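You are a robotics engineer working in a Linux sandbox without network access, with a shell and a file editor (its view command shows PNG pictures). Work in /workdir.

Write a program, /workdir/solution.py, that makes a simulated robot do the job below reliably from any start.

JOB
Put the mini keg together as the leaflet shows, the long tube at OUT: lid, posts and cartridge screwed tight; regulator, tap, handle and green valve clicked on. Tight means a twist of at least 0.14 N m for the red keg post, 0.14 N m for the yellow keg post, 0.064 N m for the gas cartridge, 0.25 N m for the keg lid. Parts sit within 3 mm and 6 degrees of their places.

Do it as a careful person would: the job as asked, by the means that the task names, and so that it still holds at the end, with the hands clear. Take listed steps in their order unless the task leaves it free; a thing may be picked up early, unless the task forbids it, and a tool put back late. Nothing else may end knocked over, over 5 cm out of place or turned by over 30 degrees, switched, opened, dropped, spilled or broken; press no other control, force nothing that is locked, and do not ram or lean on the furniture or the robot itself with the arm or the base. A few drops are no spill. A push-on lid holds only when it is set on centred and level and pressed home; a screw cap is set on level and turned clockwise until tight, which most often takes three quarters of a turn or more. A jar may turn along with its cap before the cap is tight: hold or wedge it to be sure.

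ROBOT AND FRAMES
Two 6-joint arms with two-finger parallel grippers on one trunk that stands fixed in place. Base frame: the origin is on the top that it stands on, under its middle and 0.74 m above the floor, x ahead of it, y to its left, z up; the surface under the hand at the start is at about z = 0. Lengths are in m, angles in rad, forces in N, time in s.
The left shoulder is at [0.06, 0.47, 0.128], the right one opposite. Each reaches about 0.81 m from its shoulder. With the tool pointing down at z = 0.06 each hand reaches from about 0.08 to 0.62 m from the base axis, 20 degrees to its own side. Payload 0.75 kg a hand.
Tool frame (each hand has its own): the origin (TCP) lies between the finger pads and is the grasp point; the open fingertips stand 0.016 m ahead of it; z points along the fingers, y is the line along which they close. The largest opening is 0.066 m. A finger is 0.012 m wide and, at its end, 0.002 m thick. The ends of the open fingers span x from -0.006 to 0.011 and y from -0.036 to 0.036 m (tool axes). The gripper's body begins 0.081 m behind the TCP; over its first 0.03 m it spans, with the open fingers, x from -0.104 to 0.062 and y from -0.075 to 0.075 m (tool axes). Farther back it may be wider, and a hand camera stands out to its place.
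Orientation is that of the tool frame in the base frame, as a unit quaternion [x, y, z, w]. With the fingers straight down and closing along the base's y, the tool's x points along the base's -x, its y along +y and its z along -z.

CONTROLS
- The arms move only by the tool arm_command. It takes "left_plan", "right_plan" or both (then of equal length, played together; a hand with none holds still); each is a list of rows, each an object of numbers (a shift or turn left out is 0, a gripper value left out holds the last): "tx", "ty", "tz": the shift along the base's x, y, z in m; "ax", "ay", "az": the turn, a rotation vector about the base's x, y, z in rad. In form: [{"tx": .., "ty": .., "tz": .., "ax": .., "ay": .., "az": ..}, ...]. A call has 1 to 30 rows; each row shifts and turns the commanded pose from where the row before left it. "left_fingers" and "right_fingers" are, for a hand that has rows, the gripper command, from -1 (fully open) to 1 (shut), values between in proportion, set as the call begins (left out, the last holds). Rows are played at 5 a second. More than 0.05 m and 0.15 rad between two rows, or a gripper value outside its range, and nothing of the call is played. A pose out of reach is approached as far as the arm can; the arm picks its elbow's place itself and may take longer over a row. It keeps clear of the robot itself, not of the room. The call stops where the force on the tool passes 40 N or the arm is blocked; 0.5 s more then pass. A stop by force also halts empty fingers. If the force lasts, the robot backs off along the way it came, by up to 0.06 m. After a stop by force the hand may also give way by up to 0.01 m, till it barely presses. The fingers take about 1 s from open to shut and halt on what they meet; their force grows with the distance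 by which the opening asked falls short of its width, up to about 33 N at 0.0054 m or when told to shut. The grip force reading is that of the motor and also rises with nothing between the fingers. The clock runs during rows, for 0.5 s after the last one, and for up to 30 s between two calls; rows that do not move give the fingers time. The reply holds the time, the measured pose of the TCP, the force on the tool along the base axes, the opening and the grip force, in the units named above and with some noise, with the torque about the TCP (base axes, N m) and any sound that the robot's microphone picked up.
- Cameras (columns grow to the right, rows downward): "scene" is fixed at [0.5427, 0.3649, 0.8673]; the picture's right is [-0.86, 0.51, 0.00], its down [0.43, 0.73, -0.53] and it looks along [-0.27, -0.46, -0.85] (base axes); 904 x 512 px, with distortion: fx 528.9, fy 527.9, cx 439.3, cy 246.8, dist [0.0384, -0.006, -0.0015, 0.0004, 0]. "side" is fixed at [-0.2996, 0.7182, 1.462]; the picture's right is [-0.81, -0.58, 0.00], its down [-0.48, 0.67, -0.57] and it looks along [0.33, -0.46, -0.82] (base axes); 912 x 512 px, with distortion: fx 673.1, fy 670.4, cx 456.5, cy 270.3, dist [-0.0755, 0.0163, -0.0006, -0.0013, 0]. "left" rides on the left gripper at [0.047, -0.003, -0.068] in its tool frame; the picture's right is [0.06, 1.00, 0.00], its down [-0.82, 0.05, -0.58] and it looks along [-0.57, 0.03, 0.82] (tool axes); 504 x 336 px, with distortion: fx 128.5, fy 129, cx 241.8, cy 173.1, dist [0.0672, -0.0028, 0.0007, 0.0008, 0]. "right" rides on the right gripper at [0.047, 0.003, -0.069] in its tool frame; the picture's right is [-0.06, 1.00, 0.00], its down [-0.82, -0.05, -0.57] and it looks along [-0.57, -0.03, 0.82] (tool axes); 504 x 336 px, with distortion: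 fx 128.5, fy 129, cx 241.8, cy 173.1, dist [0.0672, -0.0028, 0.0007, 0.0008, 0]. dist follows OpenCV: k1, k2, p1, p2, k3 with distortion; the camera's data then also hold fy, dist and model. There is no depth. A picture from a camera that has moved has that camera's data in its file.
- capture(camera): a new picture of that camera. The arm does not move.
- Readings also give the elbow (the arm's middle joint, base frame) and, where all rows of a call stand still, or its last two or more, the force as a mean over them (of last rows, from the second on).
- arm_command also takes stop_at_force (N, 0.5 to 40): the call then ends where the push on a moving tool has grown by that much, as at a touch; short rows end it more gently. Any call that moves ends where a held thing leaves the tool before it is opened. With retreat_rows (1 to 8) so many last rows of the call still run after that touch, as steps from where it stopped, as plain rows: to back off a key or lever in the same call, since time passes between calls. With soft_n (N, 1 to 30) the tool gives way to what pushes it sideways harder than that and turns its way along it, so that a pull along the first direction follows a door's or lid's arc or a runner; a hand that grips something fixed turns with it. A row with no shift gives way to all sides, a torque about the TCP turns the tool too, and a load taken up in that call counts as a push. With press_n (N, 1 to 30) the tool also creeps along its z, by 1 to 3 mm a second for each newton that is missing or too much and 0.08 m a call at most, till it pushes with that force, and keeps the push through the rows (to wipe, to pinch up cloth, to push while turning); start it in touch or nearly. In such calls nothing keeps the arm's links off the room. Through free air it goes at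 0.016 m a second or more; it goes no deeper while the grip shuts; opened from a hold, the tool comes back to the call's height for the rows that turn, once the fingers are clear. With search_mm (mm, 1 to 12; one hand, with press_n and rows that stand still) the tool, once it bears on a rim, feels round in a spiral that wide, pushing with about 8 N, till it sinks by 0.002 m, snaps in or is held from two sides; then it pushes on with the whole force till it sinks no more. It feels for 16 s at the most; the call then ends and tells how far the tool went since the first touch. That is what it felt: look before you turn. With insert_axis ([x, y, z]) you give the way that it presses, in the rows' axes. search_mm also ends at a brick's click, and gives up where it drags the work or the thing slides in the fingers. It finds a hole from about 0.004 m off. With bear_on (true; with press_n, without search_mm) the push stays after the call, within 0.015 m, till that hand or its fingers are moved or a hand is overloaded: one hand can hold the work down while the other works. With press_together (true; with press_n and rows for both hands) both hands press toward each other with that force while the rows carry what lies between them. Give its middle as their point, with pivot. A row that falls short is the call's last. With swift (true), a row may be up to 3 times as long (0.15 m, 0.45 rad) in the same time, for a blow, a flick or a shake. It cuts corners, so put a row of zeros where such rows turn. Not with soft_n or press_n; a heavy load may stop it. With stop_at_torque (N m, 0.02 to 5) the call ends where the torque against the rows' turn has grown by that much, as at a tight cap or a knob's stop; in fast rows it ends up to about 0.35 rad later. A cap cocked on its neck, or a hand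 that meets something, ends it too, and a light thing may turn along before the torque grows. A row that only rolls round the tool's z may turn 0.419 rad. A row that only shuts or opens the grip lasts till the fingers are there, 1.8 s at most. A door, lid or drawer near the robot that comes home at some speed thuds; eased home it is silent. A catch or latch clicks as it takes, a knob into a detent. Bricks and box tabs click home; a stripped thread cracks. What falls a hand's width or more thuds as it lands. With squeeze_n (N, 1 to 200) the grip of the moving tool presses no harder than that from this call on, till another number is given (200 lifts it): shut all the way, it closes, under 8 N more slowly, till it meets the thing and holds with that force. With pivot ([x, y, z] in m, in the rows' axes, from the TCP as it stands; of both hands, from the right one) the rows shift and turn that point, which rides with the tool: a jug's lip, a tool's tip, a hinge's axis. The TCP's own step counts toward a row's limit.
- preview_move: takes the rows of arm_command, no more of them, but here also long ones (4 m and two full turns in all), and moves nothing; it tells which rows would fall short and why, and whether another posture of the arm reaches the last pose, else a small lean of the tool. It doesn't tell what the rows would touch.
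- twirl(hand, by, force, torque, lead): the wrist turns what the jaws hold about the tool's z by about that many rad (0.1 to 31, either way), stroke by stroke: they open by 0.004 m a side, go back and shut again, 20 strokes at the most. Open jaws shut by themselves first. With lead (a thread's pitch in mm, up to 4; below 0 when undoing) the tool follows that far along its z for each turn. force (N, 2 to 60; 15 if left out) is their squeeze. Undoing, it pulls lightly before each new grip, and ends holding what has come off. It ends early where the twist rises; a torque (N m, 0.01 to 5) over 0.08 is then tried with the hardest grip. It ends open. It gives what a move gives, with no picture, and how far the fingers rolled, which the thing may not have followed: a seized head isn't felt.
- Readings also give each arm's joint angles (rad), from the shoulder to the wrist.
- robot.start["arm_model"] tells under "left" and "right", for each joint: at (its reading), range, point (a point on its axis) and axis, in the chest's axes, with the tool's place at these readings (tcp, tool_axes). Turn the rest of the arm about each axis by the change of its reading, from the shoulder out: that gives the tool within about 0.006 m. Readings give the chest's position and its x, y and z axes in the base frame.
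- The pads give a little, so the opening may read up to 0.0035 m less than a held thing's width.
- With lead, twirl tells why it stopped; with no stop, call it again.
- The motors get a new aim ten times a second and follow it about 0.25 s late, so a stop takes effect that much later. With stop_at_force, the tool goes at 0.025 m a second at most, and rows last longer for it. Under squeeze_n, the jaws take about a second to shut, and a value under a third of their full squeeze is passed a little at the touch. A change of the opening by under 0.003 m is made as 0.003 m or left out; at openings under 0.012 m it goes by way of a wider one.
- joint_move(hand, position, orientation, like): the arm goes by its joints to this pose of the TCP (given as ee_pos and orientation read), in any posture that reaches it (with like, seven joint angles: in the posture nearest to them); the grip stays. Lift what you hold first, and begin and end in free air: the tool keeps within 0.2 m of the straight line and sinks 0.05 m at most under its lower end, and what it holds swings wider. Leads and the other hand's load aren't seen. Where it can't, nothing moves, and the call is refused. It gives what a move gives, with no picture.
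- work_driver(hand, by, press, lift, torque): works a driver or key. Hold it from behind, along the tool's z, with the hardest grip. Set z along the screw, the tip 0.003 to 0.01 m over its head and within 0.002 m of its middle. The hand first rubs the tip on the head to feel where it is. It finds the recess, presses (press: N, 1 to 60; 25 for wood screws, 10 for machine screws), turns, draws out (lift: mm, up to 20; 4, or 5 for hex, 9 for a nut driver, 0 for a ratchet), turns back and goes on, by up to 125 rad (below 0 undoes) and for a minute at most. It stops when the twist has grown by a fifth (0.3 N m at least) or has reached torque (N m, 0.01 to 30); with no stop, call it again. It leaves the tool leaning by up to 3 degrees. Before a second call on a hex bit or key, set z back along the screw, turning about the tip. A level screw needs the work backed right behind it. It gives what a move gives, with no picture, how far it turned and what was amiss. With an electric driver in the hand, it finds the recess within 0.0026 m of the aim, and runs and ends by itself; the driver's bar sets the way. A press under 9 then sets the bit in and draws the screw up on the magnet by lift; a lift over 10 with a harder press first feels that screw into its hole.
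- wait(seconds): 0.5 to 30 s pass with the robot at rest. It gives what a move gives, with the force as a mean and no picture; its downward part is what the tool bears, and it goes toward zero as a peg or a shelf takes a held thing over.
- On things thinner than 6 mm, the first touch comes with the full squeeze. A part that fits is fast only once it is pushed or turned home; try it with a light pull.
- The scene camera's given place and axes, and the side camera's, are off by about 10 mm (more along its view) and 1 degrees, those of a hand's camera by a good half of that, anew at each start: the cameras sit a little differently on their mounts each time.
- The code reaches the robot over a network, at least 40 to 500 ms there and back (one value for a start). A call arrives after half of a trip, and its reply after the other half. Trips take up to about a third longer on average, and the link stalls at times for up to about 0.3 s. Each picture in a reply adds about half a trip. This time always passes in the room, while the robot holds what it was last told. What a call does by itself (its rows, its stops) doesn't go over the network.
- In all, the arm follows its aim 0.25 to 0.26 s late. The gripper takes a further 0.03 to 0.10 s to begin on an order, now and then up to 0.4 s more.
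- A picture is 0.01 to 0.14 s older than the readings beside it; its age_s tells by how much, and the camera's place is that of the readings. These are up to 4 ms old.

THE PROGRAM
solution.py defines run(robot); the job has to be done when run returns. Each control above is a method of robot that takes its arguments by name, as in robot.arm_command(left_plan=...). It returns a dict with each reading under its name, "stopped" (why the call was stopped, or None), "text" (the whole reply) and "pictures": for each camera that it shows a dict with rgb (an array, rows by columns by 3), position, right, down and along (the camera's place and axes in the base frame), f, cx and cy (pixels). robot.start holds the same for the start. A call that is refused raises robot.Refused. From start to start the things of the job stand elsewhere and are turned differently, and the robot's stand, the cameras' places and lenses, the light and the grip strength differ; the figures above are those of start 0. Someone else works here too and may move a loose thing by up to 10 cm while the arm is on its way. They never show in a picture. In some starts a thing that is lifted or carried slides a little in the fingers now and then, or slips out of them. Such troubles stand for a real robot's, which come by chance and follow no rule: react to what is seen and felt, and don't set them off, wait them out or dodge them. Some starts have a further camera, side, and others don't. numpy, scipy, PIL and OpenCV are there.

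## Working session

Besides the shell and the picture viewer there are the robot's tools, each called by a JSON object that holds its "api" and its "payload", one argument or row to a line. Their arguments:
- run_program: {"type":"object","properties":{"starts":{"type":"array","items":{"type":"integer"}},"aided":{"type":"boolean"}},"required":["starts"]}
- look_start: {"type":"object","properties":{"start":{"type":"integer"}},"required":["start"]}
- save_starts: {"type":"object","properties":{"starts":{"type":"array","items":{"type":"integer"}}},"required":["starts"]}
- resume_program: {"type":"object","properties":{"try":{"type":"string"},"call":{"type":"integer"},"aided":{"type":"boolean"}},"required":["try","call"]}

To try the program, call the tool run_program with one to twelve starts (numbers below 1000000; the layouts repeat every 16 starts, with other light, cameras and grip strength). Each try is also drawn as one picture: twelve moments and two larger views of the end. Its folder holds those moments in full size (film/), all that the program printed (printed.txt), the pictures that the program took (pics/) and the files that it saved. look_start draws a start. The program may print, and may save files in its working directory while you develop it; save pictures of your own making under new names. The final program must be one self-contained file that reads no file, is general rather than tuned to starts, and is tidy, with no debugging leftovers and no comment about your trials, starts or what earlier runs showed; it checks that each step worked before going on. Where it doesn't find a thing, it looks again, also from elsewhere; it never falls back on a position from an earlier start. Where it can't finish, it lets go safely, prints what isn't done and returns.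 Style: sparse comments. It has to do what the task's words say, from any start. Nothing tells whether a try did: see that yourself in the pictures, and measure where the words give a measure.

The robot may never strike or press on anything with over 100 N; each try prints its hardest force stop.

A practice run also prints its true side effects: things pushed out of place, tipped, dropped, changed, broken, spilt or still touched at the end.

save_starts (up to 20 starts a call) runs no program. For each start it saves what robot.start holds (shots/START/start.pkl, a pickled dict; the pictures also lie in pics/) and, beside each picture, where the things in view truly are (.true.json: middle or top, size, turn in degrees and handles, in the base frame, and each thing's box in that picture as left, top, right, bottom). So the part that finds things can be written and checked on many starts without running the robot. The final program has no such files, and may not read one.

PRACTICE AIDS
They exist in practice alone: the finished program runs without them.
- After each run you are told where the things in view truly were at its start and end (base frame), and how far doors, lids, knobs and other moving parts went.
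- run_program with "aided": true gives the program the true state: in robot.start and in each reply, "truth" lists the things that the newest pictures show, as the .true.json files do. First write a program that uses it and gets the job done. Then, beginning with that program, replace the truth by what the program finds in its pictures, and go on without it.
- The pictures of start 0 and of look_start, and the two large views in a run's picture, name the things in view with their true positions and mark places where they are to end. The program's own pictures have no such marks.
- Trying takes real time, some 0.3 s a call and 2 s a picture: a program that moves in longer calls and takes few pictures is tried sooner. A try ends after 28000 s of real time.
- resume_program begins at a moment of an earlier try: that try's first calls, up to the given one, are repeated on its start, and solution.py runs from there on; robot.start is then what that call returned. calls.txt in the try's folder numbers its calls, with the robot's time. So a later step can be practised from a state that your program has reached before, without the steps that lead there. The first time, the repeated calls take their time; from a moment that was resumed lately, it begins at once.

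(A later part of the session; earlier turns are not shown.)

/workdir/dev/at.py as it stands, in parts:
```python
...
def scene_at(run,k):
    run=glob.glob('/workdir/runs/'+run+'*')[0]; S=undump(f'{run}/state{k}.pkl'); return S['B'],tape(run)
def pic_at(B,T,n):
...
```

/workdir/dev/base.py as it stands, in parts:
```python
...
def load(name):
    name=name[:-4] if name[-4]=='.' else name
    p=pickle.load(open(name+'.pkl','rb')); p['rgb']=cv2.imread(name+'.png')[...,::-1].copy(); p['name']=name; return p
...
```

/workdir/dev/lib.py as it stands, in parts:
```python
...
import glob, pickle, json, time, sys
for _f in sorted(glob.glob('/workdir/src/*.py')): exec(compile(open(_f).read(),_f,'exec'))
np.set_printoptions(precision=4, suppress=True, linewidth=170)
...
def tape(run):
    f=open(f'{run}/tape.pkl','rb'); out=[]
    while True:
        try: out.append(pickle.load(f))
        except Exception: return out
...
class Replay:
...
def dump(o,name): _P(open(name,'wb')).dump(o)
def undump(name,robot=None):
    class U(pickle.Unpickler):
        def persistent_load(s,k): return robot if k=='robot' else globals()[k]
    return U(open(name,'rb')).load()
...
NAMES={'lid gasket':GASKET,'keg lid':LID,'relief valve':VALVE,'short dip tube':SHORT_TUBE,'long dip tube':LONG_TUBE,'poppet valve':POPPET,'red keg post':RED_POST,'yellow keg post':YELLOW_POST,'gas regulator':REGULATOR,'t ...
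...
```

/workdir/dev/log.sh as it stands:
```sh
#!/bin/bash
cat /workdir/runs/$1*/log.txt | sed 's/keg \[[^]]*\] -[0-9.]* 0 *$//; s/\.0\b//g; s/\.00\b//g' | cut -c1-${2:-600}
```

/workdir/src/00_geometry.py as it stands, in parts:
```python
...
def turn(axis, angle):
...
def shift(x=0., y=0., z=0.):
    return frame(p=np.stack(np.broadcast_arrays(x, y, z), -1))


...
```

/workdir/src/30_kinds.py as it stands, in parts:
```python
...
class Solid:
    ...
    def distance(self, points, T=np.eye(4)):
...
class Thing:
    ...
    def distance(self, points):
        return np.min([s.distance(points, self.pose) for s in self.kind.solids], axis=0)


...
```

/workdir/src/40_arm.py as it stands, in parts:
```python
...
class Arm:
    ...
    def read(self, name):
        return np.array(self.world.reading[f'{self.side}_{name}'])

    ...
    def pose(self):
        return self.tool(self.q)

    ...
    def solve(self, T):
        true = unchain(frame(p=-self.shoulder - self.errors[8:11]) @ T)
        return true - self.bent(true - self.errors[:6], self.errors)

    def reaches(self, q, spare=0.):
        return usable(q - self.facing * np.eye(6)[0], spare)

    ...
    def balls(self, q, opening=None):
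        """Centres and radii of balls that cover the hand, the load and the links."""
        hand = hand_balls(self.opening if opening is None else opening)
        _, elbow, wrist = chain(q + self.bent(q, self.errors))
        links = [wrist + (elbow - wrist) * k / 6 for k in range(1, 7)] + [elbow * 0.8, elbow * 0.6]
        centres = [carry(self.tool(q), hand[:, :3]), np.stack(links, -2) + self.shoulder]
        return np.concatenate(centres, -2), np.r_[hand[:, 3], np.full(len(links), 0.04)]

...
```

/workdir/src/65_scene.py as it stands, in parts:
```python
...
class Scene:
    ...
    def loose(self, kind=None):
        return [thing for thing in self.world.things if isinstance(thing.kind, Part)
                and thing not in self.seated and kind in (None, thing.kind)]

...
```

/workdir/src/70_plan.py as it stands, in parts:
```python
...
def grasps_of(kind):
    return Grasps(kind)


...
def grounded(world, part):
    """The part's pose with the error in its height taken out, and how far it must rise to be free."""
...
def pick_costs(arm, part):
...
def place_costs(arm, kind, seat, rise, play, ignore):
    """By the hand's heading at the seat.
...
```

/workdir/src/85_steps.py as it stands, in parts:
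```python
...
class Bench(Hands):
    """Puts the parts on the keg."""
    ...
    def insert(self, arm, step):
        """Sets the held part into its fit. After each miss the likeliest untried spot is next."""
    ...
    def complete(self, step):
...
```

```bash
cd /workdir && cat > dev/final.py <<'E'
"""last known truth of each part in the keg's frame (aided runs)"""
import sys; sys.path.insert(0,'/workdir/dev')
from lib import *
for run in sorted(glob.glob('/workdir/runs/'+sys.argv[1]+'*')):
    f=open(run+'/tape.pkl','rb'); seen={}; keg=None; vt=[]
    while True:
        try: c,k,r=pickle.load(f)
        except Exception: break
        if c!='capture' or not r.get('truth'): continue
        keg=next((t for t in r['truth'] if t['name']=='mini keg'),keg)
        for t in r['truth']:
            if t['name'] in NAMES and keg and t['centre'][2]>0.06:
                rel=turn(Z,-keg['yaw']*DEG)@(np.array(t['centre'])-[*keg['centre'][:2],0])
                seen[t['name']+('+' if 'poppet' in t['name'] and rel[0]>0 else '')]=(np.round(rel*1e3).astype(int).tolist(),t['tilt'],round((t['yaw']-keg['yaw']+180)%360-180))
    print(run[14:],'; '.join(f'{n.split()[-1] if "poppet" not in n else n[-7:]} {p} t{t:.0f}'+(f' y{y}' if n in('gas regulator','tap coupler') else '') for n,(p,t,y) in seen.items()))
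E
python dev/final.py 047; bash dev/log.sh 047_start62 220 | awk '($1>=224 && $1<=277) || ($1>=172 && $1<=181) || ($1>=1293 && $1<=1307)' | grep -v load;  bash dev/log.sh 047_start60 220 | awk '($1>=400 && $1<=412)'; bash dev/log.sh 047_start62 220 | awk '($1>=450 && $1<=467)'
```

```text
047_start60 gasket [0, 0, 115] t0; lid [0, 0, 125] t0; valve [0, 0, 137] t0; tube [-58, 0, 108] t0; tube [58, -1, 73] t0; t valve [-58, 0, 132] t0;  valve+ [66, -4, 139] t6; post [-58, 0, 129] t0; post [58, -1, 129] t0; regulator [-58, -3, 152] t0 y0; coupler [56, -18, 149] t0 y-5; cartridge [-58, 0, 191] t0; handle [58, -1, 183] t0
047_start61 gasket [0, -1, 115] t0; lid [0, 0, 125] t0; valve [0, 0, 136] t0; tube [-58, -1, 108] t0; tube [57, 0, 73] t0; t valve [-31, -35, 117] t90;  valve+ [57, 0, 132] t0; post [-58, -1, 129] t0; post [57, 0, 129] t0; regulator [-59, -4, 152] t0 y0; coupler [57, -17, 149] t0 y0; cartridge [-58, -1, 191] t0; handle [57, 0, 183] t0
047_start62 gasket [1, 1, 115] t0; lid [0, 0, 125] t0; valve [0, 0, 137] t0; tube [-57, 0, 108] t0; tube [58, 1, 73] t0; t valve [-75, 13, 125] t180;  valve+ [58, 1, 132] t0; post [-57, 0, 129] t0; post [58, 0, 129] t0; regulator [-58, -3, 152] t0 y2; coupler [57, -17, 149] t0 y-4; cartridge [-57, 0, 191] t0; handle [58, 0, 183] t0
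047_start63 gasket [0, 0, 115] t0; lid [0, 0, 125] t0; valve [0, 0, 137] t0; tube [-57, 1, 108] t0; tube [58, 0, 73] t0; t valve [-58, 1, 132] t0;  valve+ [58, 0, 132] t0; post [-58, 1, 129] t0; post [58, 0, 129] t0; regulator [-58, -3, 152] t0 y1; coupler [58, -18, 149] t0 y-2; cartridge [-58, 1, 191] t0; handle [58, 0, 183] t0
 175 look poppet [301.2 252.6 13.5] 0.60 [301.2 252.3 14.5] 1 err [0, -2, 1] tilt 0
 175 SEARCH cartridge
 181 look cartridge [309.5 134.5 10.7] 0.56 [308.7 132.8 10.1] -0 err [1, -2, 1] tilt 90
 181 SAVED 0 t 395.50
 181 ==== gasket right cost 2.37 lean 0 depth 13.50 at [23.2 -0 4.5] yaw 330
 224 keg 0.60 232 [-0 0.6 -0.5 -2 -0.8 9.8]
 224 keg 0.68 204 [-0.3 -0.2 0.2 2.5 -7.2 -11.4]
 224 sits gasket 0.72 0.65 178 [-0.2 -0.6 0.3 15.3 6 0.1]
 224 TRUTH gasket [1.1 -0.9 115] yaw 26 tilt 0 
 224 SAVED 1 t 461.90
 224 ==== lid right cost 0.30 lean 15 depth 11 at [-0 0 9] yaw 135
 227 fit 0.77 [0.9 0.5 -1 0.8 -0.3 0.1]
 229 fit 0.74 [-0.3 -0.4 1.1 1.7 -1 0.8]
 231 fit 0.72 [0.1 0 0.3 1.2 -2 -0.2]
 235 close [1.1 -0.1 0.8 1.9 -5.9 -0.8]
 236 shut 52.10 53.60 32.40
 239 watch 5.60 [39.2 107.8 96.6] 86.10
 242 keg 0.62 255 [-0.8 0.4 -0 2.1 -4.7 2.8]
 242 keg 0.56 192 [-0.6 -1.5 -0.4 8.5 -3.4 19]
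 245 keg 0.67 219 [-0.3 0.4 -0.4 -1.4 -5.1 -7.1]
 245 keg 0.56 190 [-0.4 0.1 0.1 -8.5 0.7 3.1]
 252 TROUBLE stopped in row 2 (right hand): the force on the tool passed its limit at 40 N (the readings are from after the stop); the commanded pose is now the measured one
 261 keg 0.66 190 [-0.1 0.5 0.5 9.9 -7.2 -2.8]
 262 watch 5.33 [39.2 107.8 96.6] 88.94
 265 keg 0.65 241 [-0.3 -1 -0.4 0.3 1.4 3.6]
 265 keg 0.58 185 [0.4 -0.8 0.2 3.9 12 -17.7]
 268 keg 0.67 222 [1 0.4 -0.5 -0.5 0.3 17.4]
 268 keg 0.60 192 [0.3 -0.9 0.3 4.5 12.5 -18.8]
 276 try [0 0] from [0.1 0.2 11.4] to [0.2 1 7.7] mouth 8 [-3 -4.1 8.4] False
1293 keg 0.37 228 [0.2 1.5 0.4 -9.5 -8 -3.1]
1293 keg 0.42 426 [-1.8 0.4 0.2 2.3 -0.2 -3.5]
1293 sits tap 0.40 0.38 301 [-0.2 0.4 0.1 22.1 8 -4.3]
1293 TRUTH tap [57 -17 149] yaw -98 tilt 0 
1293 SAVED 11 t 2023.20
1293 ==== cartridge right cost inf lean -172.50 depth 13.50 at [0 -0 36] yaw 0
1293 TROUBLE no way to take the cartridge
1300 keg 0.52 373 [0 -0.1 0.2 3.8 -2.9 5.6]
1306 look cartridge [308.7 132.8 10.1] 0.74 [308.9 132.6 10.1] -0 err [1, -2, 1] tilt 90
1306 ==== cartridge left cost 4.80 lean 45 depth 13.50 at [0 0 50] yaw 30
 403 HEARD snap
 403 felt 7.39 : [-0.0003, -0.0014, -0.0059] chest position: [0.0001, -0
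 403 try [0 0] from [0.1 -0.3 10] to [0.2 0.1 2.1] mouth 6.50 [0.9 1.7 -0.4] True
 405 keg 0.65 279 [-0.5 -0.1 0.3 -0.4 1.3 -35.1]
 405 keg 0.36 308 [-0.2 0.1 0.3 -0.2 -1.5 4.1]
 405 load 2 0.77 [-0 -0 -2.7 -0.5 26.9 1.6] slid 0.77 [0 -0 -2.8 -0.5 36.8 1.8] 16.30
 405 IN seen [-0.4 0.3 2.6]
 406 press 10 [3.6 1.2 8.3]
 412 keg 0.65 323 [-0.5 0 -0.1 -1.3 -3.3 -6.2]
 412 keg 0.52 307 [-0.6 -0.5 -0.8 1.4 -4.9 -8.4]
 412 sits green valve 0.84 0.78 71 [0.2 -0.1 -0.7 0.2 1.7 0]
 412 TRUTH green valve [1.1 0.9 137] yaw -55 tilt 5 
 412 SAVED 3 t 913.60
 412 ==== short tube left cost 0.28 lean 30 depth 8 at [0 -0 35] yaw 165
 453 felt 6.92 : [-0.0006, 0.0025, -0.0031] chest position: [0.0001, 0.0001
 453 try [0 0] from [0.9 0.4 8.9] to [-0 -2.7 4.6] mouth 6.50 [-2 0 -1.6] True
 455 keg 0.64 294 [-1.3 0.1 0.2 -10.1 -16 -1]
 455 keg 0.33 342 [-1.8 0.4 0.4 3.7 -8.5 -3.3]
 455 load 2 0.53 [1.3 0.1 -1.3 -0 -13.3 -0] slid 0.55 [1 -0 -1.7 0 -104.8 0.4] 16.30
 455 IN seen [0.5 -0.4 3.7]
 456 press 10 [1 -1.7 8.5]
 457 press 15 [5.2 -6.7 16.1]
 458 press 20 [0.2 -2.2 18.6]
 459 press 25 [2.8 -4.6 23.9]
 460 HEARD snap
 460 press 29 [5 -7.3 27.5]
 461 press 33 [8.2 -14 32.9]
 467 keg 0.62 330 [0 -0.5 0.4 1.2 3.6 8.3]
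 467 keg 0.39 300 [-0.4 0.2 0.4 2.5 -7.7 4.2]
 467 sits green valve 0.75 0.64 70 [-0.4 0.7 -0.8 -3.6 -9.1 -0.2]
 467 TRUTH green valve [-1 -0.1 137] yaw -142 tilt 6 
 467 SAVED 3 t 829.80
 467 ==== short tube left cost 0.42 lean 30 depth 8 at [-0 0 35] yaw 15
```

```bash
cd /workdir && cat src/70_plan.py src/65_scene.py; cat tmp/j.py | head -30
```

```text
# ---------------------------------------------------------------- choosing grasps

HEADINGS = np.arange(24) * 15 * DEG
LEANS = np.arange(-23, 25) * 7.5 * DEG
DEPTHS = np.array([13.5, 11., 8.]) * MM
PAD = np.array([(TIP[0] / MM + x, 0.2 + 0.097 * (16 - z), z) for z in np.arange(16, -30, -2.5)
                for x in np.linspace(min(-6, 0.36 * z - 10.3), max(6, 8.2 - 0.2 * z), 7)]) * MM
BACK_OFF, PLAY, RELEASE = 0.028, 0.014, 0.008


class Grasps:
    """All ways to hold a kind of part, by grip, heading, lean and depth.

    The last grip takes the part by its two ends, which only serves to move it on the table."""

    def __init__(self, kind):
        grips = np.vstack([kind.grips, [kind.height / 2, kind.height, 0]])
        index = grid(*(np.arange(len(a)) for a in (grips, HEADINGS, LEANS, DEPTHS)))
        self.shape = tuple(index.max(0) + 1)
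        height, self.width, aside = grips[index[:, 0]].T
        heading, self.lean, self.depth = HEADINGS[index[:, 1]], LEANS[index[:, 2]], DEPTHS[index[:, 3]]
        self.by_ends = index[:, 0] == len(kind.grips)
        self.point = np.stack([aside * np.sin(heading), -aside * np.cos(heading), height], 1)
        self.axes = turn(X, self.by_ends * np.pi / 2) @ turn(Z, heading)
        self.tool = (frame(self.axes, self.point) @ tool_frame(np.zeros(3), 0., self.lean)
                     @ shift(-TIP[0], 0, -self.depth))
        self.fits = ~self.by_ends | (np.abs(np.sin(heading)) < 0.01) & kind.round & (0.02 < kind.height < 0.056)
        part = Thing(kind, np.eye(4))
        for width in np.unique(self.width[self.fits]):
            own = self.fits & (self.width == width)
            tools = self.tool[own]
            gaps = part.distance(carry(tools, both_fingers(PAD, width))).reshape(len(tools), 2, -1).min(2)
            clear = (part.distance(carry(tools, BODY_BALLS[:, :3])) > BODY_BALLS[:, 3]).all(1)
            self.fits[own] = ((gaps > -0.3 * MM) & (gaps < 1.2 * MM)).all(1) & clear
        self.cost = 0.5 * (self.depth - DEPTHS[-1]) / (DEPTHS[0] - DEPTHS[-1]) + self.by_ends


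@functools.lru_cache(None)
def grasps_of(kind):
    return Grasps(kind)


def posture_cost(arm, q):
    """Grows near the ends of the joints' ranges, with the arm stretched and the forearm rolled."""
    q = q - arm.facing * np.eye(6)[0]
    return (3 * ramp(np.minimum(q - JOINT_LOW, JOINT_HIGH - q).min(-1), 0.25, 0) ** 2
            + 2 * ramp(q[..., 2], 1.1, 0.45) ** 2 + 0.3 * np.abs(q[..., 3]))


def access_cost(arm, tools, widths, play, ways, ignore):
    """How awkward it is to work at these frames, with the fingers from widths to play wider.

    The hand also has to shift by each of the ways."""
    q = arm.solve(np.array([tools] + [frame(p=way) @ tools for way in ways]))
    cost = np.where(arm.reaches(q).all(0), posture_cost(arm, q).max(0), np.inf)
    ignore = [*ignore, arm.world.other(arm)]
    tips = np.flatnonzero(norm(hand_balls(0)[:, :3] - TIP) < 0.02)
    for width in np.unique(widths):
        own = np.flatnonzero(np.isfinite(cost) & (widths == width))
        if len(own):
            centres, radii = arm.balls(q[:, own], min(width + play, WIDE))
            ends = np.concatenate([centres[:, :, tips], arm.balls(q[:1, own], width)[0][:, :, tips]])
            near = arm.world.room(ends, radii[tips], arm, ignore).min(0)
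            far = arm.world.room(np.delete(centres, tips, 2), np.delete(radii, tips), arm, ignore).min(0)
            cost[own] += np.where((near > -MM) & (far > MM),
                                  8 * ramp(near, 2.5 * MM, -MM) ** 2 + 6 * ramp(far, 14 * MM, 0) ** 2, np.inf)
    return cost


def grounded(world, part):
    """The part's pose with the error in its height taken out, and how far it must rise to be free."""
    low = carry(part.pose, part.kind.skin)[:, 2].min()
    for thing in world.things:
        for hole in carry(thing.pose, thing.kind.holes):
            if norm(hole - part.pose[:3, 3]) < 0.008:
                return shift(z=hole[2] - low) @ part.pose, thing.middle[2] - hole[2] + 0.012
    level = min((0, DECK * MM, LID_TOP * MM), key=lambda level: abs(level - low))
    return shift(z=(level - low) * (abs(level - low) < 0.01)) @ part.pose, 0.03 if level else 0.015


def pick_costs(arm, part):
    grasps = grasps_of(part.kind)
    pose, rise = grounded(arm.world, part)
    tools = pose @ grasps.tool
    cost = np.full(len(tools), np.inf)
    own = grasps.fits & (tools[:, 2, 2] < -0.15) & (np.abs(tools[:, 2, 1]) < 0.55)
    ways = [-BACK_OFF * tools[own, :3, 2], UP * rise]
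    cost[own] = (access_cost(arm, tools[own], grasps.width[own], PLAY, ways, [part])
                 + grasps.cost[own] + 4 * np.abs(tools[own, 2, 1]))
    return cost.reshape(grasps.shape)


def place_costs(arm, kind, seat, rise, play, ignore):
    """By the hand's heading at the seat.

    Leaning a little to the camera's side shows the seat best; a stretched arm misses a fine fit."""
    grasps = grasps_of(kind)
    own = ~grasps.by_ends & (np.abs(grasps.lean) < 91 * DEG)
    tools, cost = seat @ grasps.tool[own], np.full(len(own), np.inf)
    ways = [-BACK_OFF * tools[:, :3, 2], UP * rise]
    foot = carry(inverse(grasps.tool[own] @ arm.mount()), np.zeros(3))
    stretch = ramp(np.nan_to_num(arm.solve(tools)[:, 2]), 1.4, 0.7)
    cost[own] = (access_cost(arm, tools, grasps.width[own], RELEASE, ways, ignore)
                 + 1.5 * (grasps.lean[own] - 0.2) ** 2 + 8 * ramp(-foot[:, 1] / foot[:, 2], 0.7, 1.2) ** 2
                 + 6 * MM / play * stretch ** 2)
    return cost.reshape(grasps.shape)


class Plan:
    """One of a kind's grasps, for an arm; yaw is how the part will be turned at its seat."""

    def __init__(self, arm, kind, index, cost, yaw=0.):
        grasps = grasps_of(kind)
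        k = np.ravel_multi_index(index, grasps.shape)
        self.arm, self.cost, self.yaw = arm, cost, yaw
        self.tool, self.point, self.lean = grasps.tool[k], grasps.point[k], grasps.lean[k]
        self.width, self.axes, self.depth = grasps.width[k], grasps.axes[k], grasps.depth[k]
        self.opening = min(self.width + PLAY, WIDE)


def cheapest(plans):
    return min(plans, key=lambda plan: plan.cost)


def best_grasp(arm, kind, costs):
    return Plan(arm, kind, np.unravel_index(costs.argmin(), costs.shape), costs.min())


def best_transfer(arm, kind, pick, place, yaw_cost):
    steps = np.arange(len(HEADINGS))
    total = pick[:, :, None] + place[:, None] + yaw_cost[steps - steps[:, None]][..., None, None]
    grip, taken, put, lean, depth = np.unravel_index(total.argmin(), total.shape)
    return Plan(arm, kind, (grip, taken, lean, depth), total.min(), HEADINGS[put - taken])


def free_spots(world, part, count=2):
    """For each arm, roomy places on the table that it reaches with ease."""
    xs, ys = np.arange(0.14, 0.5, 0.01), np.arange(-0.5, 0.24, 0.01)
    cells = grid(xs, ys, [0.01]).reshape(len(xs), -1, 3)
    room = np.min([thing.distance(cells) for thing in world.things if thing is not part], axis=0)
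    spots = []
    for arm in world.arms:
        ease = np.minimum(room, 0.11) - 0.3 * np.abs(norm((cells - arm.shoulder)[..., :2]) - 0.38)
        spots += [cells[k] * [1, 1, 0] for k in peaks(ease, count, 8) if room[k] > 0.035]
    return spots


def on_table(kind, T):
    """The pose T moved to stand on the table at the origin."""
    return shift(*-carry(T, kind.middle)[:2], -carry(T, kind.skin)[:, 2].min()) @ T


def table_poses(world, part, lying):
    """Free places to stand a part on, and to lay it in the way of one pose."""
    kind = part.kind
    rests = [np.eye(4)] if lying[2, 2] > 0.95 else [on_table(kind, lying), np.eye(4)][:1 + int(kind.stands)]
    return [frame(p=spot) @ spin(yaw) @ rest for spot in free_spots(world, part) for rest in rests
            for yaw in ([0] if kind.round and rest[2, 2] > 0.95 else HEADINGS[::3])]


def way_round(world, part, picks, places, yaw_cost):
    """Total cost, grasp and new pose for first moving a part to where it is better taken from."""
    start, kind, ways = part.pose, part.kind, [(np.inf, None, None)]
    for part.pose in table_poses(world, part, kind.rests[0] if start[2, 2] < -0.7 else start):
        again = {arm: pick_costs(arm, part) for arm in world.arms}
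        first = cheapest(best_grasp(arm, kind, picks[arm] + again[arm]) for arm in again)
        second = cheapest(best_transfer(arm, kind, again[arm], places[arm], yaw_cost) for arm in again)
        ways.append((first.cost + min(second.cost, 40), first, part.pose))
    part.pose = start
    return min(ways, key=lambda way: way[0])


def best_stroke(arm, part, height, width):
    """A grasp for screwing a part in, at the start of the longest arc that the hand can turn."""
    best = Plan(arm, part.kind, (0, 0, 0, 0), np.inf)
    best.width, best.opening, best.point = width, min(width + PLAY, WIDE), UP * height
    for lean in span(25, 5) * DEG:
        tools = tool_frame(best.point, HEADINGS, lean) @ shift(z=-DEPTHS[1])
        costs = np.tile(access_cost(arm, part.pose @ tools, np.full(len(tools), width), PLAY,
                                    [UP * 0.012, UP * -0.003], [part]), 2)
        for last, count in itertools.product(range(len(tools)), range(3, len(tools))):
            cost = costs[last:last + count].max() + 30 / count + 8 * abs(lean)
            if cost < best.cost:
                best.cost, best.lean, best.arc = cost, lean, HEADINGS[count - 1]
                best.tool = tools[(last + count - 1) % len(tools)]
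    return best
# ---------------------------------------------------------------- keeping track of things

SURE, POSSIBLE = 0.4, 0.28
KEG_DOUBT = np.array([0.004, 0.004, 0.002, 0.01, 0.01, 0.03])


def note(*words):
    pass


def shown(name, picture, *fits):
    pass


class Scene:
    """Where the keg, the parts and everything around them are."""

    def __init__(self, world):
        self.world, self.seated = world, []
        self.keg, unknown = get_ready(world)
        pictures = survey(world, self.keg, world.arms, WORK_LOW, WORK_HIGH, 10)
        world.things.append(Thing(LEAFLET, find_leaflet(pictures, self.keg).pose))
        world.things += find_other_kit(pictures)
        world.things.remove(unknown)
        ground = Ground(pictures, WORK_LOW, WORK_HIGH, keg=self.keg)
        for kind in BLOCKS:
            world.things += find_block(kind, ground, world.things)
        world.things += find_parts(PARTS, ground, world.things, 0.2)
        for part in sorted(self.loose(), key=lambda part: part.middle[1]):
            part = self.look_near(part.kind, part.middle, part)
            if part and part.score < SURE:
                world.things.remove(part)
        for kind in self.missing():
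            self.search(kind, ground)

    def missing(self):
        kinds = list(PARTS)
        for part in self.loose() + self.seated:
            kinds.remove(part.kind)
        return kinds

    def loose(self, kind=None):
        return [thing for thing in self.world.things if isinstance(thing.kind, Part)
                and thing not in self.seated and kind in (None, thing.kind)]

    def near(self, point, without=(), reach=0.15):
        return [t for t in self.world.things if t not in without and t.distance(point) < reach]

    def keg_edges(self, picture, T):
        things = [(KEG, T)] + [(part.kind, T @ part.seat) for part in self.seated]
        blockers = [(kind.bodies, pose) for kind, pose in things] + picture.loads
        found = [edge_points(picture, kind.bodies, pose, blockers[:k] + blockers[k + 1:], 2.5 if k else 4)
                 for k, (kind, pose) in enumerate(things)]
        return np.vstack([P for P, _ in found]), np.vstack([t for _, t in found])

    def sight_keg(self, pictures, point=KEG.middle, reach=0.02):
        """The keg's pose as the pictures show it, best near a point of the keg."""
        T = self.keg.pose
        fits = [Fit(pictures, self.keg_edges, T, point, KEG_DOUBT, reaches)
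                for reaches in ((3, 2, 1.5), (8, 5, 3, 2, 1.5))]
        fit = max(fits, key=lambda fit: fit.score)
        if fit.score < 0.45:
            moves = frame(p=grid(span(reach, 0.002), span(reach, 0.002), [0]))
            T = likeliest(pictures, functools.partial(rim_of_keg, spacing=6), T, moves)[0]
            for start in likeliest(pictures, self.keg_edges, T, T @ spin(span(45, 1) * DEG) @ inverse(T), 1):
                moved = Fit(pictures, self.keg_edges, start, point, KEG_DOUBT, (3, 2, 1.5))
                fit = moved if moved.score > fit.score + 0.03 else fit
        note('keg', fit.score, fit.count, difference(self.keg.pose, fit.pose, fit.about) * 1e3)
        if fit.score < 0.22 or fit.count < 30:
            raise Trouble('the keg is not where it was')
        self.keg.pose = flat_pose(fit.pose)
        for part in self.seated:
            part.pose = self.keg.pose @ part.seat
        return fit.pose

    def register(self, pictures, point):
        """The keg's pose in the last picture, and the pictures that show it, made to agree on it."""
        kegs = {}
        for picture in pictures:
            try:
                kegs[picture] = self.sight_keg([picture], point)
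            except Trouble:
                if picture is pictures[-1]:
                    raise
        for picture, keg in kegs.items():
            picture.pose = kegs[pictures[-1]] @ inverse(keg) @ picture.pose
        return kegs[pictures[-1]], list(kegs)

    def find_keg(self, arm):
        """Looks down on the whole keg, which may have been moved."""
        park(self.world.other(arm))
        q, _ = viewpoints(arm, self.keg.middle, (0.18, 0.22), range(-45, 16, 15), 0.025)
        if len(q):
            arm.travel(q[np.argmin(effort(q, arm.q) + 2 * np.abs(q[:, 4] - 1.3))], rest=2)
        self.sight_keg([arm.look()], reach=0.11)

    def spot(self, kind, pictures, place, reach, without=None):
        """The best guess at a part round a place, on the table or on the keg."""
        known = [thing for thing in self.world.things if thing is not without]
        low, high = np.maximum(place[:2] - reach, WORK_LOW - 0.05), np.minimum(place[:2] + reach, WORK_HIGH + 0.05)
        found = find_parts([kind], Ground(pictures, low, high, keg=self.keg), known, POSSIBLE)
        if place[2] > DECK * MM:
            middle = self.keg.middle[:2]
            for level, reach in ((DECK * MM, 0.085), (LID_TOP * MM, 0.03)):
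                found += find_parts([kind], Ground(pictures, middle - reach, middle + reach, level), known, POSSIBLE)
        return max(found, key=lambda guess: guess.score, default=None)

    def look_near(self, kind, place, old=None):
        """Looks closely for a part at or near a place; what it finds replaces old."""
        for _ in range(3):
            pictures = close_views(self.world, place)
            guess = self.spot(kind, pictures, place, 0.04, old)
            if not guess or guess.score < SURE:
                guess = self.spot(kind, pictures, place, 0.14, old)
            if old:
                self.world.things.remove(old)
            if not guess:
                note('look', kind.name, place * 1e3, 'NOTHING')
                return None
            guess.score = refit(guess, pictures, blockers_of(self.near(guess.middle)))
            note('look', kind.name, place * 1e3, guess.score, guess.middle * 1e3, guess.pose[2, 2], guess)
            shown('look', pictures[-1], (kind, guess.pose))
            self.world.things.append(guess)
            if norm((guess.middle - place)[:2]) < 0.035:
                break
            old, place = guess, guess.middle
        return guess

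    def search(self, kind, ground=None):
        """Looks for a part all over the table, anew unless its pictures are given, and on the keg."""
        note('SEARCH', kind.name)
        things, places, seen = self.world.things, [], []
        if not ground:
            pictures = survey(self.world, self.keg, self.world.arms, WORK_LOW, WORK_HIGH, 10)
            ground, places = Ground(pictures, WORK_LOW, WORK_HIGH, keg=self.keg), [self.keg.middle + 0.01 * UP]
        for place in [guess.middle for guess in find_parts([kind] * 3, ground, things, 0.2)] + places:
            part = self.look_near(kind, place)
            if part and part.score > SURE:
                return part
            if part:
                things.remove(part)
                seen.append(part)
        if seen:
            things.append(max(seen, key=lambda part: part.score))
            return things[-1]
import sys; sys.path.insert(0,'/workdir/dev')
from lib import *
# j.py run base k from to : resumed run's tape on the state k of base
run,base,k,a,b=sys.argv[1:6]; a,b=int(a),int(b)
S=undump(glob.glob('/workdir/runs/'+base+'*')[0]+f'/state{k}.pkl'); w=S['w']; T=tape(glob.glob('/workdir/runs/'+run+'*')[0]); n0=S['n'] if run!=base else 0
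arms={x.side:x for x in w.arms}; prev={}
for i in range(1 if n0 else S['n']+1,len(T)):
    n,kw,r=T[i]
    if 'clock' not in r: continue
    w.reading=r
    if n=='joint_move':
        A=arms[kw['hand']]; qq=kw['orientation']; A.aim=frame(rotation(unit(qq[:3])*2*np.arctan2(norm(qq[:3]),qq[3])),kw['position']); rows=[]
    elif n=='arm_command':
        A=arms['left' if 'left_plan' in kw else 'right']; rows=kw[A.side+'_plan']
        for x in rows: A.aim=nudged(A.aim,np.array([x[c] for c in('tx','ty','tz','ax','ay','az')]),A.aim[:3,3])
        if r['stopped']: A.aim=A.nominal(A.q)
    else: continue
    aim=unchain(frame(p=-A.shoulder)@A.aim); q=A.q; P=A.pose[:3,3]; p=prev.get(A.side,(aim,q,P)); prev[A.side]=(aim,q,P)
    if a<=i+n0<=b:
        f=lambda v:' '.join(f'{x*1e3:5.1f}' for x in v); loads=np.r_[1,weight_moments(q),1,1,1]
        print(i+n0,A.side[0],f'{len(rows):2}','da',f(aim-p[0]),'| dq',f(q-p[1]),'| e',f(aim-q-SAG*loads),'| dP',f(P-p[2]))
        if i+n0==b: print('band',f(FRICTION*loads+np.eye(6)[1]*2e-3),'q',q,'Jz',jacobian(q,TIP)[2])
```

```bash
cd /workdir && python tmp/j.py 047_start62 047_start62 1 243 256; cat > tmp/f.py <<'E'
import sys; sys.path.insert(0,'/workdir/dev')
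from lib import *
T=tape(glob.glob('/workdir/runs/'+sys.argv[1]+'*')[0]); a,b=int(sys.argv[2]),int(sys.argv[3])
for i in range(a,b+1):
    n,k,r=T[i]
    if 'clock' in r:
        s='left' if 'left_plan' in k or k.get('hand')=='left' else 'right'
        print(i,n[:5],s[0],len(k.get(s+'_plan',[])),np.round(np.array(r[s+'_ee_pos'])*1e3,1),r[s+'_wrist_force'],r[s+'_torque'],r[s+'_opening'],r.get('heard') or '',(r['stopped'] or '')[:50])
E
python tmp/f.py 047_start62 243 256; python - <<'E'
import sys; sys.path.insert(0,'/workdir/dev')
from lib import *
S=undump('runs/047_start62/state11.pkl'); B=S['B']; w=B.world
for t in w.things: print(t.kind.name, np.round(t.middle*1e3), round(t.pose[2,2],2))
p=B.loose(CARTRIDGE)[0]
for a in w.arms:
    pc=pick_costs(a,p); print(a.side,pc.min())
    st=STEPS[11]; pl=place_costs(a,p.kind,B.keg.pose@st.seat@shift(z=st.lift),st.clear-st.lift+0.016,st.play,[p]); print(pl.min())
print(p.pose, grounded(w,p))
E
```

```text
243 r  6 da  -4.3 -48.7  79.8   7.8 -92.7 -30.1 | dq   0.1 -16.1  78.7   4.0 -90.2 -28.0 | e  -2.2 -18.5   9.2   4.0 -13.3  -0.9 | dP  -1.4  -0.6 -14.8
246 r  2 da  -0.0  32.0   0.0   0.0  -0.0  -0.0 | dq  -0.4  -1.1   8.8   2.9 -12.7  -0.0 | e  -1.8  14.6   0.4   1.2  -0.6  -0.9 | dP  -0.1   0.4  -1.9
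247 r  2 da   0.1   1.3  -0.9   0.3 -12.0  -0.1 | dq  -0.5   2.2  -0.2   1.8  -3.2  -1.0 | e  -1.2  13.8  -0.3  -0.4  -9.4   0.0 | dP   0.4   0.6  -0.9
248 r  2 da   0.1  -0.5  -2.2  -0.3  -7.7  -0.3 | dq  -0.2   4.5  -2.5  -0.1  -2.9  -0.0 | e  -0.9   8.8   0.0  -0.6 -14.2  -0.2 | dP   0.9   0.9  -1.2
249 r  2 da   0.2  -3.3  -3.9   0.2  -0.7  -0.4 | dq   0.1   0.3  -4.6   0.4  -1.1   0.0 | e  -0.7   5.2   0.7  -0.8 -13.9  -0.7 | dP   0.7   1.1   1.5
250 r  2 da   0.2  -1.7  -1.9  -0.3   3.4  -0.4 | dq   0.0   0.1  -1.2   0.0  -0.2  -0.0 | e  -0.6   3.5   0.0  -1.1 -10.3  -1.0 | dP   0.2   0.3   0.4
251 r  2 da   0.2  -1.2  -1.4  -0.3   4.4  -0.4 | dq  -0.4   0.5  -2.0  -0.1   1.8  -0.0 | e  -0.0   1.7   0.6  -1.3  -7.6  -1.4 | dP   0.3  -0.0   0.3
252 r  2 da   0.5  27.1   7.4   1.1  12.6  -2.6 | dq   0.4  10.3  -0.9  -0.2   5.0  -4.0 | e   0.0  18.6   8.8  -0.0  -0.0   0.0 | dP  -0.5  -0.3  -5.2
253 r  2 da  -0.2 -21.9  -6.9   1.3  -6.9   0.7 | dq  -0.0  -0.5   0.3  -0.0  -3.0  -0.0 | e  -0.2  -2.8   1.7   1.3  -3.9   0.7 | dP   0.3   0.4   0.3
254 r  6 da  -0.0 -25.0 -58.3  -0.8  63.2   1.7 | dq  -0.5 -29.4 -52.0   1.2  46.7   4.0 | e   0.3   1.3  -4.5  -0.7  12.6  -1.6 | dP   1.3   1.8  30.6
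255 l  2 da   4.9  -8.8 -11.1   8.9   9.8  -6.0 | dq  -0.3   2.4  -4.5   6.8  -0.6  -6.0 | e  -0.1   0.4   0.4  -6.8   0.1   4.0 | dP   0.6  -0.2  -0.9
256 l  1 da   0.0   0.0   0.0   0.0   0.0   0.0 | dq   1.7  -0.1  -5.5  -0.1   6.6  -1.0 | e  -1.8   0.4   5.9  -6.7  -6.5   5.0 | dP   0.4   0.2   2.2
band   2.0  14.3   5.8   2.0   2.0   2.0 q [-0.6949  0.5675  1.4045 -1.1762  1.1324 -1.34  ] Jz [ 0.     -0.543  -0.3316 -0.1673  0.0442  0.    ]
243 arm_c r 6 [357.4 -67.1 148.5] [3.4, 6.1, -1.2] [-0.1, 0.01, 0.01] 0.0516  
246 arm_c r 2 [357.3 -66.7 146.6] [1.1, 2.2, 1.4] [-0.12, -0.02, -0.02] 0.0516  
247 arm_c r 2 [357.7 -66.1 145.7] [-1.7, -2.0, -0.3] [-0.08, -0.07, 0.02] 0.0516  
248 arm_c r 2 [358.6 -65.1 144.5] [-3.7, -4.4, -2.3] [-0.07, -0.01, 0.01] 0.0516  
249 arm_c r 2 [359.2 -64.  146. ] [-2.2, -2.7, -2.6] [-0.06, 0.02, -0.03] 0.0516  
250 arm_c r 2 [359.4 -63.7 146.4] [-1.5, -1.9, -2.5] [0.06, -0.04, -0.01] 0.0516  
251 arm_c r 2 [359.7 -63.7 146.7] [-2.0, -1.9, -2.3] [0.09, -0.07, -0.02] 0.0516  
252 arm_c r 2 [359.2 -64.1 141.6] [1.0, 0.8, -0.3] [0.06, -0.15, -0.01] 0.0516  stopped in row 2 (right hand): the force on the to
253 arm_c r 2 [359.5 -63.7 141.9] [-0.8, 0.8, -2.6] [-0.1, 0.01, -0.01] 0.0516  
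254 arm_c r 6 [360.9 -61.8 172.5] [-0.7, 1.9, -3.5] [0.09, -0.08, 0.03] 0.0516  
255 arm_c l 2 [366.3  -3.2 132.6] [-0.4, 0.4, -3.3] [-0.06, -0.03, 0.13] 0.066  
256 arm_c l 1 [366.8  -3.1 134.7] [-0.7, -0.1, -1.2] [-0.06, -0.04, 0.14] 0.066  
stand and walls [0. 0. 0.] 1.0
keg [360. -67. 114.] 1.0
leaflet [ 529. -156.    7.] 1.0
other kit [528. 478.   0.] 1.0
tube block [426. 144.  24.] 1.0
cartridge block [269. 149.  31.] 1.0
valve block [ 480. -201.   17.] 1.0
lid [360. -67. 125.] 1.0
tap [ 356. -124.  148.] 1.0
yellow post [ 356. -124.  129.] 1.0
gasket [360. -67. 115.] 1.0
handle [ 227. -164.   13.] 0.05
poppet [ 356. -124.  132.] 1.0
regulator [363.  -9. 152.] 1.0
red post [363.  -9. 129.] 1.0
short tube [363.  -9. 108.] 1.0
long tube [ 356. -124.   73.] 1.0
cartridge [309. 133.  10.] -0.0
green valve [360. -67. 136.] 1.0
poppet [363.  -9. 132.] 1.0
right inf
0.3152290612310955
left inf
0.3242723270016346
[[ 0.0002  0.866  -0.5001  0.3247]
 [ 0.0003 -0.5001 -0.866   0.1605]
 [-1.      0.0001 -0.0004  0.0101]
 [ 0.      0.      0.      1.    ]] (array([[ 0.0002,  0.866 , -0.5001,  0.3247],
       [ 0.0003, -0.5001, -0.866 ,  0.1605],
       [-1.    ,  0.0001, -0.0004,  0.0089],
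       [ 0.    ,  0.    ,  0.    ,  1.    ]]), 0.015)
```

```bash
cd /workdir && cat > tmp/d1.py <<'E'
import sys; sys.path.insert(0,'/workdir/dev')
from lib import *
S=undump('runs/047_start62/state11.pkl'); B=S['B']; w=B.world
p=B.loose(CARTRIDGE)[0]; g=grasps_of(CARTRIDGE)
pose,rise=grounded(w,p); tools=pose@g.tool
own=g.fits&(tools[:,2,2]<-0.15)&(np.abs(tools[:,2,1])<0.55); print(g.fits.sum(),own.sum())
for a in w.arms:
    q=a.solve(tools[own]); print(a.side,'reach',a.reaches(q).sum(), a.load)
    ok=a.reaches(q)
    if ok.any():
        c,r=a.balls(q[ok],0.032)
        for t in w.things:
            d=(t.distance(c)-r).min(-1)
            if d.max()<0.02: print(t.kind.name,d.max())
        print('z',(c[...,2]-r).min(-1).max())
print(np.linalg.det(p.pose[:3,:3]), p.pose[:3,:3]@p.pose[:3,:3].T)
E
python tmp/d1.py
```

```text
6912 1260
right reach 351 None
cartridge block -0.0033139361760063726
cartridge 0.007949108338747861
z 0.004852643080820597
left reach 1007 None
cartridge block -0.0023037929638128132
cartridge 0.008195255303737851
z 0.006404278402055406
1.0 [[ 1. -0. -0.]
 [-0.  1.  0.]
 [-0.  0.  1.]]
```

```bash
cd /workdir && cp -r src tmp/src_047 && ls -la runs/047_start60/state5.pkl && du -sh runs && df -h /workdir | tail -1 && python - <<'E'
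import re
s=open('dev/lib.py').read()
s=s.replace("for _f in sorted(glob.glob('/workdir/src/*.py'))","for _f in sorted(glob.glob(os.environ.get('LIBSRC','/workdir/src')+'/*.py'))")
open('dev/lib.py','w').write(s)
E
cat > dev/cases.py <<'E'
"""cases.py RUN [from k]: replays a run (LIBSRC = its source) and dumps the inputs of aim and sits"""
import sys; sys.path.insert(0,'/workdir/dev')
import lib
from lib import *
run=glob.glob('/workdir/runs/'+sys.argv[1]+'*')[0]; out='/workdir/tmp/cases/'+os.path.basename(run); os.makedirs(out,exist_ok=True); os.chdir(out)
lib.shown=lambda *a:None
R=ROBOT[0]=Replay(run); _sits=Bench.sits; _load=Bench.sight_load
def sits(B,part,step,pictures):
    dump(dict(B=B,part=part,k=STEPS.index(step),pictures=pictures,truth=R.truth),f'{R.n:04}_sits.pkl'); return _sits(B,part,step,pictures)
def load(B,pictures):
    dump(dict(B=B,pictures=pictures,truth=R.truth),f'{R.n:04}_load.pkl'); return _load(B,pictures)
Bench.sits=sits; Bench.sight_load=load
for k in range(13):
    S=undump(f'{run}/state{k}.pkl',R); R.n=S['n']; S['w'].robot=R
    try: S['B'].complete(STEPS[k])
    except Exception as e: print(run,k,R.n,repr(e)[:100])
E
(for s in 60 61; do LIBSRC=/workdir/tmp/src_047 python dev/cases.py 047_start$s; done) & (for s in 62 63; do LIBSRC=/workdir/tmp/src_047 python dev/cases.py 047_start$s; done); wait; du -sh tmp/cases/*
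```

```text
-rw-r--r-- 1 agent agent 16580 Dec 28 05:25 runs/047_start60/state5.pkl
3.6G	runs
/dev/vda        252G  5.3G   76G   7% /
33M	tmp/cases/047_start60
32M	tmp/cases/047_start61
46M	tmp/cases/047_start62
38M	tmp/cases/047_start63
```

```bash
cd /workdir && sed -n 1,400p src/55_parts.py | grep -n "^def \|^class " ; sed -n '/^def merit/,/^def [a-z_]*(.*$/p;/^def edges_of/,/^$/p;/^def refit/,/^$/p;/^def close_views/,/^$/p;/^def blockers_of/,/^$/p' src/55_parts.py src/60_survey.py src/50_find.py; sed -n 100,164p src/30_kinds.py
```

```text
7:def likeness(colour, tint):
26:def blockers_of(things):
30:def best_views(pictures, point, blockers, count):
38:class Ground:
69:def colour_score(kind, poses, pictures, blockers):
88:def levelled(kind, T):
96:def fit_resting(kind, T, pictures, blockers, reaches=(3, 2, 1.5), start=None, tilt=0.004):
101:def merit(kind, fit, pictures, blockers):
105:def refit(part, pictures, blockers):
119:class Guess(Thing):
141:def guesses_for(kind, ground, known, count=4):
161:def overlap(a, b):
167:def find_parts(kinds, ground, known, least=0.3):
180:def fit_flat(kind, T, pictures, blockers, reaches=(4, 3, 2)):
185:def find_block(kind, ground, known):
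208:def find_other_kit(pictures):
215:def find_leaflet(pictures, keg):
def blockers_of(things):
    return [(thing.kind.bodies, thing.pose) for thing in things if thing.kind.bodies]

def merit(kind, fit, pictures, blockers):
    return np.sqrt(max(colour_score(kind, fit.pose[None], pictures, blockers)[0], 0) * fit.score)


def refit(part, pictures, blockers):
def refit(part, pictures, blockers):
    """Sets a part's pose from close pictures; it may be some millimetres off. Returns the merit."""
    kind, T = part.kind, levelled(part.kind, part.pose)
    moves = frame(p=grid(*[span(6, 1.2)] * 3) * MM)
    fits = [fit_resting(kind, T, pictures, blockers, (4, 3, 2, 1.5))]
    fits += [fit_resting(kind, T, pictures, blockers, (2, 1.5, 1.5), start)
             for start in likeliest(pictures, edges_of(kind, blockers), T, moves)]
    fits.append(fit_resting(kind, part.pose, pictures, blockers, (4, 3, 3, 2, 1.5), tilt=0.25))
    merits = [merit(kind, fit, pictures, blockers) for fit in fits]
    merits[-1] -= 0.1
    part.pose = fits[np.argmax(merits)].pose
    return max(merits)

def close_views(world, point, count=3):
    """Pictures of a point from nearby, from sides that lie apart."""
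    blockers, options = blockers_of(world.things), []
    for arm in world.arms:
        q, eyes = viewpoints(arm, point, (0.14, 0.17), (-45, -30, -15, 0, 15, 30), 0.02)
        free = [not hidden(eye, point + ring(0.012, 5, 0.012), [b for b in blockers if b[0] is KEG.bodies]).any()
                for eye in eyes]
        options.append((arm, q[free], eyes[free]))
    arm, q, eyes = max(options, key=lambda o: len(o[1]) * (1.5 if effort(o[0].q, home_angles(o[0])) > 0.3 else 1))
    park(world.other(arm))
    pictures = []
    for _ in range(count if len(q) else 0):
        apart = np.min([angle_between(eyes - point, p.eye - point) for p in pictures] + [np.full(len(q), 0.8)], axis=0)
        arm.travel(q[np.argmax(apart - 0.1 * effort(q, arm.q) - 3 * norm(eyes - point))], rest=2, opening=WIDE)
        pictures.append(arm.look())
    return pictures
# ---------------------------------------------------------------- finding things

def edges_of(kind, blockers=()):
    return lambda picture, T: edge_points(picture, kind.bodies, T, blockers)

def coupler(colour):
    return Lathe([(0, 17), (9.4, 17), (9.4, 0), (15, 0), (15, 17.5), (12.5, 17.5), (12.5, 31), (0, 31)],
                 colour, soft=(1,))


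def block(name, x, y, z, holes, floor, holds):
    rims = [Lines(ring(r, 8, z) + [along, 0, 0]) for along, r in holes]
    kind = Kind(name, [Block(x, y, z), *rims], [box((-x / 2, -y / 2, 0), (x / 2, y / 2, z))], (0, 0, z))
    kind.holes, kind.holds = np.array([(along, 0, floor) for along, _ in holes]) * MM, holds
    return kind


DECK, PORT_X, PORT_TOP, NECK_TOP, LID_TOP = 114., 58., 124., 126., 132.
LABEL = np.array([47.5, -34., DECK])
PORT = [(7, DECK), (7, PORT_TOP), (4.7, PORT_TOP), (4.7, 90)]
KEG = Kind('keg', [
    Lathe([(0, 0), (87.6, 0), (87.6, 12), (86, 12), (86, 109.6), (82.2, DECK), (18.2, DECK),
           (18.2, NECK_TOP), (16.2, NECK_TOP), (16.2, 60)], soft=(2, 3, 9)),
    *(Lathe(PORT, place=shift(side * PORT_X * MM), soft=(3,)) for side in (-1, 1)),
    *(rectangle(*LABEL * [side, 1, 1], 12.2, 7) for side in (-1, 1))],
    [drum(88, 0, 14), drum(86, 0, DECK), drum(18, 0, NECK_TOP),
     *(drum(7, 0, PORT_TOP, shift(side * PORT_X * MM)) for side in (-1, 1))], (0, 0, DECK))
KEG_BULK = Lathe([(0, 0), (90, 0), (90, DECK), (0, DECK)])

LEAN = frame(turn(Y, 30 * DEG))
LEAFLET = Kind('leaflet', [Lines(carry(LEAN, np.array(
    [(0, -210, 310), (0, -210, 0), (0, 210, 0), (0, 210, 310)])), closed=False)],
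    [box((0, -212, 0), (120, 212, 315), LEAN)])

# Another job's battery, leads, jar and leaflet, from between the plugs of its blue lead.
OTHER_KIT = Kind('other kit', [], [
    box((-260, -110, 0), (-194, 8, 39)), box((-240, -132, 0), (-214, 30, 9)), box((-183, -170, 0), (29, 30, 9)),
    box((-260, 45, 0), (300, 300, 140)), box((10, 25, 0), (300, 300, 300))])

GASKET = Part('gasket', [Lathe([(20.2, 0), (27, 0), (27, 6), (20.2, 6), (20.2, 0)], 'orange', soft=(4,))],
              [(0, 0, 1)], [(4.5, 7.6, 23.2), (4.5, 7.6, -23.2)], 15.)
GASKET.solids[0].bore = 20.2 * MM
LID = Part('lid', [Lathe([(19.5, 0), (26.8, 0), (26.8, 14)], 'mirror', soft=(2,)),
                   Lathe([(26.8, 14), (5, 14), (5, 8)], 'steel', soft=(2,))],
           [(0, 0, 1)], [(9, 53.6, 0)])
VALVE = Part('green valve', [Lathe([(0, 0), (4.6, 0), (4.6, 6), (8.7, 6), (8.7, 20.8), (7.5, 22), (0, 22)],
                                   'green', soft=(4, 5))], [(90, 0, 1), (0, 0, 0.8), (180, 0, 0.8)], [(16, 17.4, 0)])
SHORT_TUBE, LONG_TUBE = tube('short tube', 36), tube('long tube', 106)
POPPET = Part('poppet', [Lathe([(0, 0), (2.7, 0), (2.7, 6), (5, 6), (5, 17)], 'mirror', soft=(2, 4)),
                         Lathe([(5, 17), (5, 19), (3, 22), (3, 25), (0, 25)], 'steel', soft=(0, 2))],
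              [(0, 0, 1), (90, 0, 0.8)], [(15, 10, 0)])
RED_POST, YELLOW_POST = post('red post', 'red'), post('yellow post', 'yellow')
REGULATOR = Part('regulator', [
    coupler('steel'), Lathe([(9.6, 31), (9.6, 40), (4.8, 40), (4.8, 32), (0, 32)], 'steel', soft=(3,)),
    rod((0, -12, 34), (0, -22, 34), 13.2, 'black')], [(98.5, -7, 1), (98.5, 187, 1), (0, 0, 0.9)], [(11, 30, 0), (26, 25, 0), (27, 34.5, -4.75), (27, 34.5, 4.75)])
TAP = Part('tap', [
    coupler('black'), rod((0, 0, 31), (0, 0, 41), 2.8, 'steel', (1,)),
    rod((0, -12, 24), (0, -35.5, 24), 2.7, 'steel', (1, 2)), rod((0, -35.5, 24), (0, -47, 11.5), 2.7, 'steel', (1,))],
    [(98, 14, 1), (98, 166, 1), (0, 0, 0.9)], [(11, 30, 0), (26, 25, 0)])
HANDLE = Part('handle', [Lathe([(0, 9), (4, 9), (4, 0), (9.6, 0), (9.6, 10), (12, 44), (9, 50), (0, 50)],
                               'brown', soft=(1,))], [(87, 0, 1), (0, 0, 0.9)], [(40, 23.6, 0)])
CARTRIDGE = Part('cartridge', [Lathe([(0, 0), (4, 0), (4, 8), (8.9, 18.3), (8.9, 56), (4.8, 64), (0, 64)],
                                     'gold', soft=(2, 3, 4))], [(90, 0, 1)], [(36, 17.8, 0), (50, 17.8, 0)])
BLOCKS = [block('tube block', 150, 60, 22, [(-54, 4.5), (-18, 4.5), (18, 3.2), (54, 3.2)], 4,
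                (SHORT_TUBE, LONG_TUBE)),
          block('cartridge block', 50, 50, 30, [(0, 9.5)], 4, (CARTRIDGE,)),
          block('valve block', 44, 44, 16, [(0, 5)], 10, (VALVE,))]
TUBE_BLOCK, CARTRIDGE_BLOCK, VALVE_BLOCK = BLOCKS
PARTS = [GASKET, LID, VALVE, SHORT_TUBE, LONG_TUBE, POPPET, POPPET, RED_POST, YELLOW_POST, REGULATOR, TAP,
         HANDLE, CARTRIDGE]
```

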